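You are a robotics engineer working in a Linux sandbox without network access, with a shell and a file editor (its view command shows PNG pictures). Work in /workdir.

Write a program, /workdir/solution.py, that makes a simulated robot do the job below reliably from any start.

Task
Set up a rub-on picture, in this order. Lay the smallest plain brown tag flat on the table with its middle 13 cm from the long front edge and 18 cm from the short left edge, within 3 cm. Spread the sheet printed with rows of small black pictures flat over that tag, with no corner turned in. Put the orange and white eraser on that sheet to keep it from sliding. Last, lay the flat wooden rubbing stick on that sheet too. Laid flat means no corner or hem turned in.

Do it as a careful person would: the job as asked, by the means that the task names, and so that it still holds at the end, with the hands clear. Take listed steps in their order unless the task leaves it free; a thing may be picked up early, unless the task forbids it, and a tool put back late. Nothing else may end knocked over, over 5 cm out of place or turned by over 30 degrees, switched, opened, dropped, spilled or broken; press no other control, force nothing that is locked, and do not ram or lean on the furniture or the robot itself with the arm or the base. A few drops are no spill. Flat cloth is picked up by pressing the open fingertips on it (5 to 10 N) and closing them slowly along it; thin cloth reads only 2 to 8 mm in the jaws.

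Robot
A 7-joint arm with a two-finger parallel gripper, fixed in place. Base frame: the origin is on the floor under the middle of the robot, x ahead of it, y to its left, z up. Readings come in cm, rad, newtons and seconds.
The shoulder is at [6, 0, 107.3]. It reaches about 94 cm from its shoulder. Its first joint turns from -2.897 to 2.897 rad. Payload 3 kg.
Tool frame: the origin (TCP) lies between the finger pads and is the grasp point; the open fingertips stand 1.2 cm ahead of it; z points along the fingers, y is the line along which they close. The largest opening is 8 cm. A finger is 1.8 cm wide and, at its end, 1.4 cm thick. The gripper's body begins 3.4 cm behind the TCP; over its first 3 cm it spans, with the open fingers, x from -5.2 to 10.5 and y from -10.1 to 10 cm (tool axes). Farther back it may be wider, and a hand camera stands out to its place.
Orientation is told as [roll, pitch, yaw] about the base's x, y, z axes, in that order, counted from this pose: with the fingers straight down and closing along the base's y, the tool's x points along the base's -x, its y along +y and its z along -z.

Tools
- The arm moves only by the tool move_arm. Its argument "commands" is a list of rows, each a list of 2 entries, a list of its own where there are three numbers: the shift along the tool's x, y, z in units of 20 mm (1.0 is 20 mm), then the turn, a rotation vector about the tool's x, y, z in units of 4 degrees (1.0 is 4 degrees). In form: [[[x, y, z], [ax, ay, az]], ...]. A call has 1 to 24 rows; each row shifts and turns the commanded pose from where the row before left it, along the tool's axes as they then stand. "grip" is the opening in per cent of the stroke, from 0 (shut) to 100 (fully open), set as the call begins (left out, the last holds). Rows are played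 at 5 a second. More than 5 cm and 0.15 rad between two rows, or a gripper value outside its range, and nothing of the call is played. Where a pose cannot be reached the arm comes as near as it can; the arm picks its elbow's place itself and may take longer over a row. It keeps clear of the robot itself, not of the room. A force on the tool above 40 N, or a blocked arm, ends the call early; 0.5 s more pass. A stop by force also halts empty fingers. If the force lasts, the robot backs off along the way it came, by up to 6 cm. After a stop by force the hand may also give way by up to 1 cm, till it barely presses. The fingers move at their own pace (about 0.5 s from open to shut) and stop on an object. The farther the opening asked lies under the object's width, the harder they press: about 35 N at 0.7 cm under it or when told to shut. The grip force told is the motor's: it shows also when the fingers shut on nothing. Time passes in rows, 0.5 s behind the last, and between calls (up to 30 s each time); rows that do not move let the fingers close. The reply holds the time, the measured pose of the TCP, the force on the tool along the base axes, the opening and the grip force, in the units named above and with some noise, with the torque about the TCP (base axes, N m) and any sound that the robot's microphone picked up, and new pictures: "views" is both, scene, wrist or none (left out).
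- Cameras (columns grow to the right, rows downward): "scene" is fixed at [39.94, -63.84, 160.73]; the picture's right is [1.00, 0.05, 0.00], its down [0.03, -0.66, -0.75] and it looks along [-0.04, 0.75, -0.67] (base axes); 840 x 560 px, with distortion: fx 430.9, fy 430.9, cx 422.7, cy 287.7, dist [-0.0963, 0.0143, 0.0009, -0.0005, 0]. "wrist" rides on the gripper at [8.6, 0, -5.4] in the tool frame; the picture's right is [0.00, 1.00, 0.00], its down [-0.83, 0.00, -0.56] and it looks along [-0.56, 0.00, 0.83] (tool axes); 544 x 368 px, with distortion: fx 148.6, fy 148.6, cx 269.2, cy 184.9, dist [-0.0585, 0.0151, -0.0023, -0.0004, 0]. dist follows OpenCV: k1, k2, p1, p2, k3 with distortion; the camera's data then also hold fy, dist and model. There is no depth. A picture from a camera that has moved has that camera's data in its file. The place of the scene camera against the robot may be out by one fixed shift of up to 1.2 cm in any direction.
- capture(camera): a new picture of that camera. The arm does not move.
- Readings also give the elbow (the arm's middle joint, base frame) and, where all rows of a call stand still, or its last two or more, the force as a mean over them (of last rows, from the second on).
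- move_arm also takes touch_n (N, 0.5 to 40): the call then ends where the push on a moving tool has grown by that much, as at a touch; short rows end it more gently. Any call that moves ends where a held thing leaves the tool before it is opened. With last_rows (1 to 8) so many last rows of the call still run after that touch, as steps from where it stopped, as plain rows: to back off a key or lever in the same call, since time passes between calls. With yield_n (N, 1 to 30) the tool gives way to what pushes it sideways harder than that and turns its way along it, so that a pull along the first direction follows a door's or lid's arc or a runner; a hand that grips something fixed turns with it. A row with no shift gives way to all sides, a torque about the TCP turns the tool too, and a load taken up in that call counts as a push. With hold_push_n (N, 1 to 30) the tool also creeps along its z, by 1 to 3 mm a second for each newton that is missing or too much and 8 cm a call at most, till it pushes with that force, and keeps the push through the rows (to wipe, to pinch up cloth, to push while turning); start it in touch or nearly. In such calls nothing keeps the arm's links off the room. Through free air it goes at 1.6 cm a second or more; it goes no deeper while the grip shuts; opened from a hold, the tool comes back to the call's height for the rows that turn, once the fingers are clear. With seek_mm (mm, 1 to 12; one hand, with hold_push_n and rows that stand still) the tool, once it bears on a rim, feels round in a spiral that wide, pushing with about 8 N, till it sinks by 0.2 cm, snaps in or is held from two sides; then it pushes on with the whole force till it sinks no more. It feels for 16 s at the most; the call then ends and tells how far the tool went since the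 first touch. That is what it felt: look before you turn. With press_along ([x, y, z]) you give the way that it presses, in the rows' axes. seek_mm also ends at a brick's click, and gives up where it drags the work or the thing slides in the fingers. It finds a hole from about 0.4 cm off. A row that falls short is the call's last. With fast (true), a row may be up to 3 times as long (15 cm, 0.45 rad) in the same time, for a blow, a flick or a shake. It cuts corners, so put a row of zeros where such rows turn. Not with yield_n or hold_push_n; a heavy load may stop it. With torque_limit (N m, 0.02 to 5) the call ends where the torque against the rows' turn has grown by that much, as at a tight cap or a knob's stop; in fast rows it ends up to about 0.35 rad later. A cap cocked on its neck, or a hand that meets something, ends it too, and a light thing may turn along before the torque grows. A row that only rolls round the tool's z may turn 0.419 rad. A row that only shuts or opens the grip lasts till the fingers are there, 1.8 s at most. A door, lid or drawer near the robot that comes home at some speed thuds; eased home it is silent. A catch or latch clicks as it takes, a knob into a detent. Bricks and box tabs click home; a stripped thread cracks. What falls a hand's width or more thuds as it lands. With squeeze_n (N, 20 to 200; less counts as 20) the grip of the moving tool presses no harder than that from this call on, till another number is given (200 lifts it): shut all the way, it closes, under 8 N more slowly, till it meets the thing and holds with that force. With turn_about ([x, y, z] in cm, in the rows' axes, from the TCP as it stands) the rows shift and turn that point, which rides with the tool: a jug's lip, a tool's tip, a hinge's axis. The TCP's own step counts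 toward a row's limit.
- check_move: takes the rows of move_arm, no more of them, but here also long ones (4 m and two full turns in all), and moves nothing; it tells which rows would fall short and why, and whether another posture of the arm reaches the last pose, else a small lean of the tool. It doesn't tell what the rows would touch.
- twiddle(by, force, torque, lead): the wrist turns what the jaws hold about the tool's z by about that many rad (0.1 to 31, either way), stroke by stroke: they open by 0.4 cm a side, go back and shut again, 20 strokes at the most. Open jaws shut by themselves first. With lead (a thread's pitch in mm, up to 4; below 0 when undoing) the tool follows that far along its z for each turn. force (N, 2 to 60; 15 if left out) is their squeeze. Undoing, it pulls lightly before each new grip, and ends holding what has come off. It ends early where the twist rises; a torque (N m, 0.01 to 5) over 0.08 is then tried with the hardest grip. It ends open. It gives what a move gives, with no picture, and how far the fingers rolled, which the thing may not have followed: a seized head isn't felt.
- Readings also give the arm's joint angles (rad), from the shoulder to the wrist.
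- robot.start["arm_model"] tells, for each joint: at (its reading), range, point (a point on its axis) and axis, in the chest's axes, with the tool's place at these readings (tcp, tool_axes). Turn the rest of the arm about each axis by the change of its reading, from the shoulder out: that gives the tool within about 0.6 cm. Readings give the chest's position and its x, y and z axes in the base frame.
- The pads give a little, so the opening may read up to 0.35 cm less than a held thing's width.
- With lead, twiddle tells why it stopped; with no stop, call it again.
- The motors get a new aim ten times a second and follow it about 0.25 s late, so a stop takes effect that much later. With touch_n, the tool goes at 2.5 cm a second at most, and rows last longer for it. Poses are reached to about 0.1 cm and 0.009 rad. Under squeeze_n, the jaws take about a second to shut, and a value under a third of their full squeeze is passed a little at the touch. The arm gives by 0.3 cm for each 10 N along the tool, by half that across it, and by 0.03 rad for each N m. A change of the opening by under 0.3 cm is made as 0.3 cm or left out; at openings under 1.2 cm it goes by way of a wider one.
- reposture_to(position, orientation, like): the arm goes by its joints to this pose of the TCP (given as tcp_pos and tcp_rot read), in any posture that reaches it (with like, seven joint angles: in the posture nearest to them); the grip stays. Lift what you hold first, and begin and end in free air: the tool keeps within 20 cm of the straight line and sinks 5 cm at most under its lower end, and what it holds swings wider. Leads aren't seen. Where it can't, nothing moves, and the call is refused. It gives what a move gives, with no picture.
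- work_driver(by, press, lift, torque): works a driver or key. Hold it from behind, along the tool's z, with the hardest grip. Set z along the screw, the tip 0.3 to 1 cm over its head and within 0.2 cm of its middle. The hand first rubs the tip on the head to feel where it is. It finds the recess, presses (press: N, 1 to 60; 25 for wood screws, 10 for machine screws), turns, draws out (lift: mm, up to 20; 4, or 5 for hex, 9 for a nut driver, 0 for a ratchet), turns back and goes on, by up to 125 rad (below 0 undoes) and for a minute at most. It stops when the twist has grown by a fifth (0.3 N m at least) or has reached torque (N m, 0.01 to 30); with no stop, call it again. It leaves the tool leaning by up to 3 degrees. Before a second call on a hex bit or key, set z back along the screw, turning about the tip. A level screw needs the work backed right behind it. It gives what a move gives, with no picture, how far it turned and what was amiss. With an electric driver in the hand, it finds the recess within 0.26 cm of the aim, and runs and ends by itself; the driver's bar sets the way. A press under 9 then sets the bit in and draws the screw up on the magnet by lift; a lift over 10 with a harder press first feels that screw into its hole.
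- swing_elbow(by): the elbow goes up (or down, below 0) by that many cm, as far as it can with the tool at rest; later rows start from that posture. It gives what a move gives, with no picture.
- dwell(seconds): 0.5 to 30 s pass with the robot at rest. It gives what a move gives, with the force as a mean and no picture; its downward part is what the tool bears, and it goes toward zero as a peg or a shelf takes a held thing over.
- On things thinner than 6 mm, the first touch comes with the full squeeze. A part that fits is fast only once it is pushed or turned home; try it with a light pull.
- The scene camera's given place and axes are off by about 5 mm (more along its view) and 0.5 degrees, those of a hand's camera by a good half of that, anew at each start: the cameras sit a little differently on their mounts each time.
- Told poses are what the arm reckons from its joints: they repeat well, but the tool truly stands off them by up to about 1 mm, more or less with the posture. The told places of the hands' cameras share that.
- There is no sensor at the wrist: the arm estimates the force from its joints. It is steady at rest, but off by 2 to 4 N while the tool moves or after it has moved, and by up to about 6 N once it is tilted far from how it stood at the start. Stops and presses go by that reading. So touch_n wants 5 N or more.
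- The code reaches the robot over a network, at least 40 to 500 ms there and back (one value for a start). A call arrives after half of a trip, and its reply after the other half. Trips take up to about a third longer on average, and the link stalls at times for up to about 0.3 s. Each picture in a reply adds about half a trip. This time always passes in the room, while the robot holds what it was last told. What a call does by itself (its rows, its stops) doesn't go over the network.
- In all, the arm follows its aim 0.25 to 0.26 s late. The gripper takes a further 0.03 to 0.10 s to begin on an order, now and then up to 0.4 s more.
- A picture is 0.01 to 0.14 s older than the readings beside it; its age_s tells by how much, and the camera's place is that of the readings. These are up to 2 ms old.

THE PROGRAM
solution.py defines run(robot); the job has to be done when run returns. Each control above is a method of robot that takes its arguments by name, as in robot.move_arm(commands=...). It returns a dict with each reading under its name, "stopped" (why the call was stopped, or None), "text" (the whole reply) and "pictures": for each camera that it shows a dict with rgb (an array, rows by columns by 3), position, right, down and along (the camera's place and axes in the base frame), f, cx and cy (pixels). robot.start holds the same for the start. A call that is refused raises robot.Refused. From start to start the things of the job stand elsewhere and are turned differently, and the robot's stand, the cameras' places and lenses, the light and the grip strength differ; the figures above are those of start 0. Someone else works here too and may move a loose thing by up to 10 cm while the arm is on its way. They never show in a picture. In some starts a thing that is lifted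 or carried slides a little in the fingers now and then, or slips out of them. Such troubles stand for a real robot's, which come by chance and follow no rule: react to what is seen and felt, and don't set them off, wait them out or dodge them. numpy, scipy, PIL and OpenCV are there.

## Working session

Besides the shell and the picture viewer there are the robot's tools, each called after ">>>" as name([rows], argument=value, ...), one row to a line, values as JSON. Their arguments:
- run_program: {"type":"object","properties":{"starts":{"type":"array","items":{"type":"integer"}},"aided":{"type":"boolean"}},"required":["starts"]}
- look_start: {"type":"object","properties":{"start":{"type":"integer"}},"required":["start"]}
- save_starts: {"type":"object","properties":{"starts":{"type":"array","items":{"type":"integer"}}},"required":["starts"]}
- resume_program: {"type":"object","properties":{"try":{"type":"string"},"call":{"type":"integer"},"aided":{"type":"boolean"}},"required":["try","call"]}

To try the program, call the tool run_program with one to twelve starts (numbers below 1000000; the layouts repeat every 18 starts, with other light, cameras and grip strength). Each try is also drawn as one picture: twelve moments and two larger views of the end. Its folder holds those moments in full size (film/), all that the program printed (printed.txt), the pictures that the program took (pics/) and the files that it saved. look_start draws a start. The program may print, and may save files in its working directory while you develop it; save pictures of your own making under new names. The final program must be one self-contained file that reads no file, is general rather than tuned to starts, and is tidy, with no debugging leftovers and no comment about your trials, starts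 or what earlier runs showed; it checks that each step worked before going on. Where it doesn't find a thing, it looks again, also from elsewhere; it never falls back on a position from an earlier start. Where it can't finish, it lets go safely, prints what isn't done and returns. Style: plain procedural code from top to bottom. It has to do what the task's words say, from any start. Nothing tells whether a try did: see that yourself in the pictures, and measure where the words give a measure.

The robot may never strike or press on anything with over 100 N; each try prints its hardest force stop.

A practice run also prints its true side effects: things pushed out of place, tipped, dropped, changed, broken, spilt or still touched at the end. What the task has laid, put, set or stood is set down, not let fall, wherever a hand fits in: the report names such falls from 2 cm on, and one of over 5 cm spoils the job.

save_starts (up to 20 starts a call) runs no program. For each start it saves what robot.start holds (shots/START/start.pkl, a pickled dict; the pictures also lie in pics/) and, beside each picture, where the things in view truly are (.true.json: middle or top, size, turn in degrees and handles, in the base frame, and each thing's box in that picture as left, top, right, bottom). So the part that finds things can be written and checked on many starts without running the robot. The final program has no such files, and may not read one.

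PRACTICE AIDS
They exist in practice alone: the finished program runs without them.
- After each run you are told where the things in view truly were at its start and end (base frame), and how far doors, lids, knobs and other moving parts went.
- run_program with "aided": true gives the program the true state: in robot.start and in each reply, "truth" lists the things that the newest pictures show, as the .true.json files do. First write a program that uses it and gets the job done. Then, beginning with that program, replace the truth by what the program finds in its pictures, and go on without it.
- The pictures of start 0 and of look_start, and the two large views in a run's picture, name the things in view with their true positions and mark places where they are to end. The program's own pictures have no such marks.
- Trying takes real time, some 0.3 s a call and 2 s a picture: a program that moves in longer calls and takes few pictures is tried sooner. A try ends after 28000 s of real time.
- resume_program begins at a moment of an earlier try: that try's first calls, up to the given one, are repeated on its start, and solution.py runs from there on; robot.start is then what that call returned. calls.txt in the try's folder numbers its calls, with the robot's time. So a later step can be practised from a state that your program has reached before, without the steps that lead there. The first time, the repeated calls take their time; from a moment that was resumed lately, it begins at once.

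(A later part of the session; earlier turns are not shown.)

>>> run_program(starts=[1017,1018,1019,1020,1021,1022,1023,1024,1025])

```text
start 1017: the program ran to its end; ended at 479 s after 206 calls; force stops 0; side effects: none; picture: runs/030_start1017/film.png
truly, at the start (base frame, cm): small tag middle [36.4, 73.2, 90.1], turned -45.0 degrees; near left table corner top [14.1, 45.3, 90.0], turned -45.0 degrees; rub-on transfer sheet middle [36.1, 29.0, 90.0], its own corners [[24.6, 23.2, 90.1], [37.7, 16.2, 90.0], [47.5, 34.8, 90.0], [34.5, 41.7, 90.1]], 100% lying open; eraser middle [54.6, 47.9, 90.6], turned -127.0 degrees; wooden rubbing stick middle [50.9, 18.4, 93.1], turned -45.0 degrees; sanding block middle [50.9, 18.4, 91.5], turned 45.0 degrees
truly, at the end (base frame, cm): small tag middle [14.6, 44.9, 90.1], turned -136.0 degrees; near left table corner top [14.1, 45.3, 90.0], turned -45.0 degrees; rub-on transfer sheet middle [14.7, 44.4, 90.2], its own corners [[2.0, 42.5, 90.0], [12.2, 31.8, 90.0], [27.4, 46.3, 90.0], [17.2, 57.0, 90.0]], 100% lying open; eraser middle [13.1, 46.4, 90.9], turned -136.0 degrees; wooden rubbing stick middle [16.7, 41.6, 90.4], turned 44.0 degrees; mister button middle [22.3, 69.6, 103.4], slid to -0.0 (shut 0.0, open 0.7); cotton rag middle [38.1, 53.6, 90.1], its own corners [[27.3, 56.7, 90.1], [42.2, 43.5, 90.1], [42.6, 43.7, 90.3], [27.6, 56.6, 90.3]], 53% lying open; water mister middle [22.3, 69.6, 96.0], turned -45.0 degrees
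truly, parts that move: mister button slides from 0 (shut) to 7 (open) mm: -0 at the start, -0 to -0 on the way, -0 at the end
Looking again, as a move was stopped: stopped in row 6: the held thing left the tool; the commanded pose is now the measured one
Looking again, as a move was stopped: stopped in row 6: the held thing left the tool; the commanded pose is now the measured one
Looking again, as a move was stopped: stopped in row 14: the held thing left the tool; the commanded pose is now the measured one
Done.

start 1018: the program ran to its end; ended at 407 s after 182 calls; force stops 0; side effects: none; picture: runs/030_start1018/film.png
truly, at the start (base frame, cm): small tag middle [21.3, 61.9, 90.1], turned -45.0 degrees; near left table corner top [14.1, 52.3, 90.0], turned -45.0 degrees; rub-on transfer sheet middle [36.1, 36.1, 90.0], its own corners [[24.6, 30.3, 90.1], [37.7, 23.3, 90.0], [47.5, 41.9, 90.0], [34.5, 48.8, 90.1]], 100% lying open; eraser middle [28.6, 54.6, 90.6], turned 71.0 degrees; wooden rubbing stick middle [50.9, 25.5, 93.1], turned -45.0 degrees; mister button middle [22.3, 76.7, 103.4], slid to -0.0 (shut 0.0, open 0.7); water mister middle [22.3, 76.7, 96.0], turned -45.0 degrees
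truly, at the end (base frame, cm): small tag middle [13.3, 52.9, 90.1], turned -128.0 degrees; near left table corner top [14.1, 52.3, 90.0], turned -45.0 degrees; rub-on transfer sheet middle [13.7, 52.5, 90.2], its own corners [[1.4, 48.8, 90.0], [13.0, 39.7, 90.0], [26.0, 56.2, 90.0], [14.4, 65.3, 90.0]], 100% lying open; eraser middle [11.8, 54.1, 90.9], turned 52.0 degrees; wooden rubbing stick middle [16.4, 50.6, 90.4], turned -128.0 degrees; mister button middle [22.3, 76.7, 103.4], slid to -0.0 (shut 0.0, open 0.7); cotton rag middle [38.1, 60.7, 90.1], its own corners [[27.3, 63.7, 90.1], [42.2, 50.5, 90.1], [42.6, 50.8, 90.3], [27.6, 63.7, 90.3]], 53% lying open; water mister middle [22.3, 76.7, 96.0], turned -45.0 degrees
truly, parts that move: mister button slides from 0 (shut) to 7 (open) mm: -0 at the start, -0 to -0 on the way, -0 at the end
Looking again, as a move was stopped: stopped in row 13: the held thing left the tool; the commanded pose is now the measured one
Done.

start 1019: the program ran to its end; ended at 436 s after 209 calls; force stops 0; side effects: none; picture: runs/030_start1019/film.png
truly, at the start (base frame, cm): small tag middle [39.0, 82.1, 90.1], turned -45.0 degrees; near left table corner top [17.7, 55.9, 90.0], turned -45.0 degrees; rub-on transfer sheet middle [39.6, 39.6, 90.0], its own corners [[28.1, 33.8, 90.1], [41.2, 26.9, 90.0], [51.1, 45.4, 90.0], [38.0, 52.3, 90.1]], 100% lying open; eraser middle [67.3, 43.8, 90.6], turned 121.0 degrees; wooden rubbing stick middle [54.4, 29.0, 93.1], turned -45.0 degrees; mister button middle [25.8, 80.3, 103.4], slid to -0.0 (shut 0.0, open 0.7)
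truly, at the end (base frame, cm): small tag middle [17.8, 56.0, 90.1], turned -135.0 degrees; near left table corner top [17.7, 55.9, 90.0], turned -45.0 degrees; rub-on transfer sheet middle [18.2, 56.0, 90.2], its own corners [[5.5, 53.9, 90.0], [15.9, 43.3, 90.0], [30.8, 58.0, 90.0], [20.5, 68.6, 90.0]], 100% lying open; eraser middle [16.5, 57.7, 90.9], turned -136.0 degrees; wooden rubbing stick middle [20.8, 53.6, 90.4], turned 44.0 degrees; mister button middle [25.8, 80.3, 103.4], slid to -0.0 (shut 0.0, open 0.7); cotton rag middle [41.6, 64.2, 90.1], its own corners [[30.9, 67.3, 90.1], [45.7, 54.1, 90.1], [46.2, 54.3, 90.3], [31.2, 67.2, 90.3]], 53% lying open; water mister middle [25.8, 80.3, 96.0], turned -45.0 degrees
truly, parts that move: mister button slides from 0 (shut) to 7 (open) mm: -0 at the start, -0 to -0 on the way, -0 at the end
Done.

start 1020: the program ran to its end; ended at 385 s after 160 calls; force stops 0; side effects: none; picture: runs/030_start1020/film.png
truly, at the start (base frame, cm): small tag middle [33.9, 76.5, 90.1], turned -45.0 degrees; near left table corner top [17.7, 55.9, 90.0], turned -45.0 degrees; rub-on transfer sheet middle [39.6, 39.6, 90.0], its own corners [[28.1, 33.8, 90.1], [41.2, 26.9, 90.0], [51.1, 45.4, 90.0], [38.0, 52.3, 90.1]], 100% lying open; eraser middle [60.1, 38.0, 90.6], turned -110.0 degrees; wooden rubbing stick middle [54.4, 29.0, 93.1], turned -45.0 degrees; sanding block middle [54.4, 29.0, 91.5], turned 45.0 degrees
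truly, at the end (base frame, cm): small tag middle [17.6, 56.1, 90.1], turned -134.0 degrees; near left table corner top [17.7, 55.9, 90.0], turned -45.0 degrees; rub-on transfer sheet middle [17.6, 56.5, 90.2], its own corners [[5.2, 53.2, 90.0], [16.5, 43.7, 90.0], [30.0, 59.7, 90.0], [18.7, 69.3, 90.0]], 100% lying open; eraser middle [16.1, 58.1, 90.9], turned -135.0 degrees; wooden rubbing stick middle [20.0, 54.5, 90.4], turned 50.0 degrees; mister button middle [25.8, 80.3, 103.4], slid to -0.0 (shut 0.0, open 0.7); cotton rag middle [41.6, 64.2, 90.1], its own corners [[30.9, 67.3, 90.1], [45.7, 54.1, 90.1], [46.2, 54.3, 90.3], [31.2, 67.2, 90.3]], 53% lying open; water mister middle [25.8, 80.3, 96.0], turned -45.0 degrees
truly, parts that move: mister button slides from 0 (shut) to 7 (open) mm: -0 at the start, -0 to -0 on the way, -0 at the end
Done.

start 1021: the program ran to its end; ended at 370 s after 164 calls; force stops 0; side effects: none; picture: runs/030_start1021/film.png
truly, at the start (base frame, cm): small tag middle [18.2, 61.0, 90.1], turned -45.0 degrees; near left table corner top [14.1, 45.3, 90.0], turned -45.0 degrees; rub-on transfer sheet middle [36.1, 29.0, 90.0], its own corners [[24.6, 23.2, 90.1], [37.7, 16.2, 90.0], [47.5, 34.8, 90.0], [34.5, 41.7, 90.1]], 100% lying open; eraser middle [66.0, 34.9, 90.6], turned 129.0 degrees; wooden rubbing stick middle [50.9, 18.4, 93.1], turned -45.0 degrees; mister button middle [22.3, 69.6, 103.4], slid to -0.0 (shut 0.0, open 0.7); cotton rag middle [38.1, 53.6, 90.1], its own corners [[27.3, 56.7, 90.1], [42.2, 43.5, 90.1], [42.6, 43.7, 90.3], [27.6, 56.6, 90.3]], 53% lying open; water mister middle [22.3, 69.6, 96.0], turned -45.0 degrees; sponge middle [51.3, 59.8, 91.6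]
truly, at the end (base frame, cm): small tag middle [14.4, 45.3, 90.1], turned -136.0 degrees; near left table corner top [14.1, 45.3, 90.0], turned -45.0 degrees; rub-on transfer sheet middle [15.0, 45.5, 90.2], its own corners [[2.4, 43.1, 90.0], [13.0, 32.8, 90.0], [27.6, 47.9, 90.0], [17.0, 58.2, 90.0]], 100% lying open; eraser middle [13.6, 47.4, 90.9], turned 45.0 degrees; wooden rubbing stick middle [17.2, 42.9, 90.4], turned 45.0 degrees; mister button middle [22.3, 69.6, 103.4], slid to -0.0 (shut 0.0, open 0.7); cotton rag middle [38.1, 53.6, 90.1], its own corners [[27.3, 56.7, 90.1], [42.2, 43.5, 90.1], [42.6, 43.7, 90.3], [27.6, 56.6, 90.3]], 53% lying open; water mister middle [22.3, 69.6, 96.0], turned -45.0 degrees
truly, parts that move: mister button slides from 0 (shut) to 7 (open) mm: -0 at the start, -0 to -0 on the way, -0 at the end
Done.

start 1022: the program ran to its end; ended at 383 s after 174 calls; force stops 0; side effects: none; picture: runs/030_start1022/film.png
truly, at the start (base frame, cm): small tag middle [31.5, 83.7, 90.1], turned -45.0 degrees; near left table corner top [14.1, 59.4, 90.0], turned -45.0 degrees; rub-on transfer sheet middle [36.0, 43.1, 90.0], its own corners [[24.6, 37.3, 90.1], [37.7, 30.4, 90.0], [47.5, 49.0, 90.0], [34.4, 55.9, 90.1]], 100% lying open; eraser middle [56.7, 41.3, 90.6], turned -162.0 degrees; wooden rubbing stick middle [50.9, 32.5, 93.1], turned -45.0 degrees; sanding block middle [50.9, 32.5, 91.5], turned 45.0 degrees; cotton rag middle [38.1, 67.8, 90.1], its own corners [[27.3, 70.8, 90.1], [42.2, 57.6, 90.1], [42.6, 57.9, 90.3], [27.6, 70.8, 90.3]], 53% lying open; white backing paper middle [63.2, 58.8, 90.0], its own corners [[50.5, 56.8, 90.0], [60.9, 46.2, 90.0], [75.9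, 60.9, 90.0], [65.6, 71.5, 90.0]], 100% lying open
truly, at the end (base frame, cm): small tag middle [14.3, 59.4, 90.1], turned -135.0 degrees; near left table corner top [14.1, 59.4, 90.0], turned -45.0 degrees; rub-on transfer sheet middle [14.3, 59.4, 90.2], its own corners [[1.7, 56.5, 90.0], [12.8, 46.6, 90.0], [26.8, 62.2, 90.0], [15.8, 72.1, 90.0]], 100% lying open; eraser middle [12.5, 60.9, 90.9], turned -134.0 degrees; wooden rubbing stick middle [16.4, 56.8, 90.4], turned 48.0 degrees; mister button middle [22.2, 83.8, 103.4], slid to -0.0 (shut 0.0, open 0.7); cotton rag middle [38.1, 67.8, 90.1], its own corners [[27.3, 70.8, 90.1], [42.2, 57.6, 90.1], [42.6, 57.9, 90.3], [27.6, 70.8, 90.3]], 53% lying open; water mister middle [22.2, 83.8, 96.0], turned -45.0 degrees
truly, parts that move: mister button slides from 0 (shut) to 7 (open) mm: -0 at the start, -0 to -0 on the way, -0 at the end
Looking again, as the fingers missed the eraser
Done.

start 1023: the program ran to its end; ended at 405 s after 197 calls; force stops 0; side effects: none; picture: runs/030_start1023/film.png
truly, at the start (base frame, cm): small tag middle [82.4, 28.9, 90.1], turned -90.0 degrees; near left table corner top [47.0, 27.0, 90.0], turned -90.0 degrees; rub-on transfer sheet middle [51.0, 0.0, 90.0], its own corners [[38.8, 4.0, 90.1], [43.1, -10.2, 90.0], [63.2, -4.0, 90.0], [58.9, 10.1, 90.1]], 100% lying open; eraser middle [66.8, -12.5, 90.6], turned -149.0 degrees; wooden rubbing stick middle [54.0, -18.0, 93.1], turned -90.0 degrees; sanding block middle [54.0, -18.0, 91.5], turned 0.0 degrees
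truly, at the end (base frame, cm): small tag middle [47.2, 26.7, 90.1], turned 180.0 degrees; near left table corner top [47.0, 27.0, 90.0], turned -90.0 degrees; rub-on transfer sheet middle [47.3, 26.4, 90.2], its own corners [[36.7, 33.6, 90.0], [36.9, 18.8, 90.0], [57.9, 19.1, 90.0], [57.7, 33.9, 90.0]], 100% lying open; eraser middle [47.5, 28.9, 90.9], turned -179.0 degrees; wooden rubbing stick middle [47.0, 23.0, 90.4], turned 1.0 degrees; mister button middle [70.0, 38.5, 103.4], slid to -0.0 (shut 0.0, open 0.7); cotton rag middle [69.8, 16.0, 90.1], its own corners [[64.4, 25.7, 90.1], [65.6, 5.9, 90.1], [66.1, 5.8, 90.3], [64.6, 25.5, 90.3]], 53% lying open; water mister middle [70.0, 38.5, 96.0], turned -90.0 degrees
truly, parts that move: mister button slides from 0 (shut) to 7 (open) mm: -0 at the start, -0 to -0 on the way, -0 at the end
Looking again, as a move was stopped: stopped in row 4: the held thing left the tool; the commanded pose is now the measured one
Looking again, as a move was stopped: stopped in row 19: the held thing left the tool; the commanded pose is now the measured one
Looking again, as the tag is not where it was
Looking again, as a move was stopped: stopped in row 20: the held thing left the tool; the commanded pose is now the measured one
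Done.

start 1024: the program ran to its end; ended at 416 s after 195 calls; force stops 0; side effects: none; picture: runs/030_start1024/film.png
truly, at the start (base frame, cm): small tag middle [42.1, 85.1, 90.1], turned -45.0 degrees; near left table corner top [14.1, 52.3, 90.0], turned -45.0 degrees; rub-on transfer sheet middle [36.1, 36.1, 90.0], its own corners [[24.6, 30.3, 90.1], [37.7, 23.3, 90.0], [47.5, 41.9, 90.0], [34.5, 48.8, 90.1]], 100% lying open; eraser middle [28.6, 52.4, 90.6], turned 75.0 degrees; wooden rubbing stick middle [50.9, 25.5, 93.1], turned -45.0 degrees; cotton rag middle [38.1, 60.7, 90.1], its own corners [[27.3, 63.7, 90.1], [42.2, 50.5, 90.1], [42.6, 50.8, 90.3], [27.6, 63.7, 90.3]], 53% lying open; mister button middle [22.3, 76.7, 103.4], slid to -0.0 (shut 0.0, open 0.7)
truly, at the end (base frame, cm): small tag middle [14.4, 52.2, 90.1], turned -135.0 degrees; near left table corner top [14.1, 52.3, 90.0], turned -45.0 degrees; rub-on transfer sheet middle [14.5, 52.1, 90.2], its own corners [[1.7, 50.8, 90.0], [11.4, 39.7, 90.0], [27.3, 53.4, 90.0], [17.6, 64.6, 90.0]], 100% lying open; eraser middle [13.2, 53.8, 90.9], turned 45.0 degrees; wooden rubbing stick middle [16.5, 49.5, 90.4], turned 41.0 degrees; mister button middle [22.3, 76.7, 103.4], slid to -0.0 (shut 0.0, open 0.7); cotton rag middle [38.1, 60.7, 90.1], its own corners [[27.3, 63.7, 90.1], [42.2, 50.5, 90.1], [42.6, 50.8, 90.3], [27.6, 63.7, 90.3]], 53% lying open; water mister middle [22.3, 76.7, 96.0], turned -45.0 degrees
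truly, parts that move: mister button slides from 0 (shut) to 7 (open) mm: -0 at the start, -0 to -0 on the way, -0 at the end
Done.

start 1025: the program ran to its end; ended at 370 s after 161 calls; force stops 0; side effects: none; picture: runs/030_start1025/film.png
truly, at the start (base frame, cm): small tag middle [31.8, 83.5, 90.1], turned -45.0 degrees; near left table corner top [14.1, 59.4, 90.0], turned -45.0 degrees; rub-on transfer sheet middle [36.0, 43.1, 90.0], its own corners [[24.6, 37.3, 90.1], [37.7, 30.4, 90.0], [47.5, 49.0, 90.0], [34.4, 55.9, 90.1]], 100% lying open; eraser middle [54.3, 47.3, 90.6], turned 101.0 degrees; wooden rubbing stick middle [50.9, 32.5, 93.1], turned -45.0 degrees; sanding block middle [50.9, 32.5, 91.5], turned 45.0 degrees; cotton rag middle [38.1, 67.8, 90.1], its own corners [[27.3, 70.8, 90.1], [42.2, 57.6, 90.1], [42.6, 57.9, 90.3], [27.6, 70.8, 90.3]], 53% lying open
truly, at the end (base frame, cm): small tag middle [14.2, 60.0, 90.1], turned -136.0 degrees; near left table corner top [14.1, 59.4, 90.0], turned -45.0 degrees; rub-on transfer sheet middle [13.6, 60.9, 90.2], its own corners [[0.9, 59.0, 90.0], [11.1, 48.3, 90.0], [26.3, 62.9, 90.0], [16.0, 73.5, 90.0]], 100% lying open; eraser middle [13.1, 62.1, 90.9], turned 43.0 degrees; wooden rubbing stick middle [16.5, 57.8, 90.4], turned 44.0 degrees; cotton rag middle [38.1, 67.8, 90.1], its own corners [[27.3, 70.8, 90.1], [42.2, 57.6, 90.1], [42.6, 57.9, 90.3], [27.6, 70.8, 90.3]], 53% lying open; water mister middle [22.2, 83.8, 96.0], turned -45.0 degrees
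truly, parts that move: mister button slides from 0 (shut) to 7 (open) mm: -0 at the start, -0 to -0 on the way, -0 at the end
Done.
```

View /workdir/runs/029_start1015/film.png

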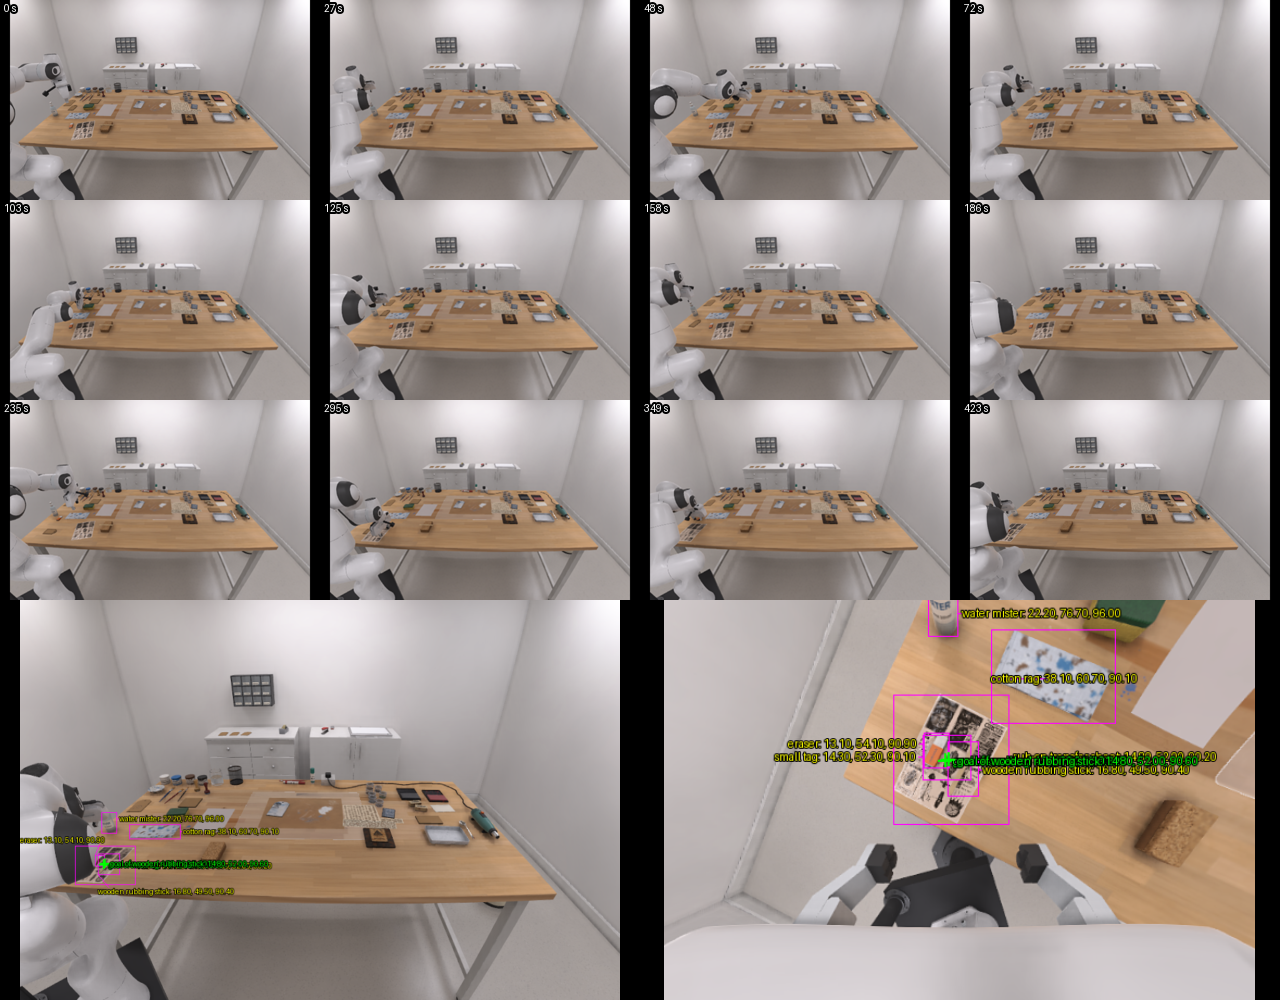

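```bash
cd /workdir && cmp solution.py dev/final_v1.py && echo "same as tested build" && python -m py_compile solution.py && wc -l solution.py && python dev/lint.py; grep -nE "open\(|pickle|truth|np\.load|imread|imwrite|TODO|DEBUG" solution.py; ls runs | tail -25
```

```text
same as tested build
1550 solution.py
unused global run
[]
[]
028_start155
028_start156
028_start157
028_start158
028_start159
028_start160
028_start161
029_start1008
029_start1009
029_start1010
029_start1011
029_start1012
029_start1013
029_start1014
029_start1015
029_start1016
030_start1017
030_start1018
030_start1019
030_start1020
030_start1021
030_start1022
030_start1023
030_start1024
030_start1025
```

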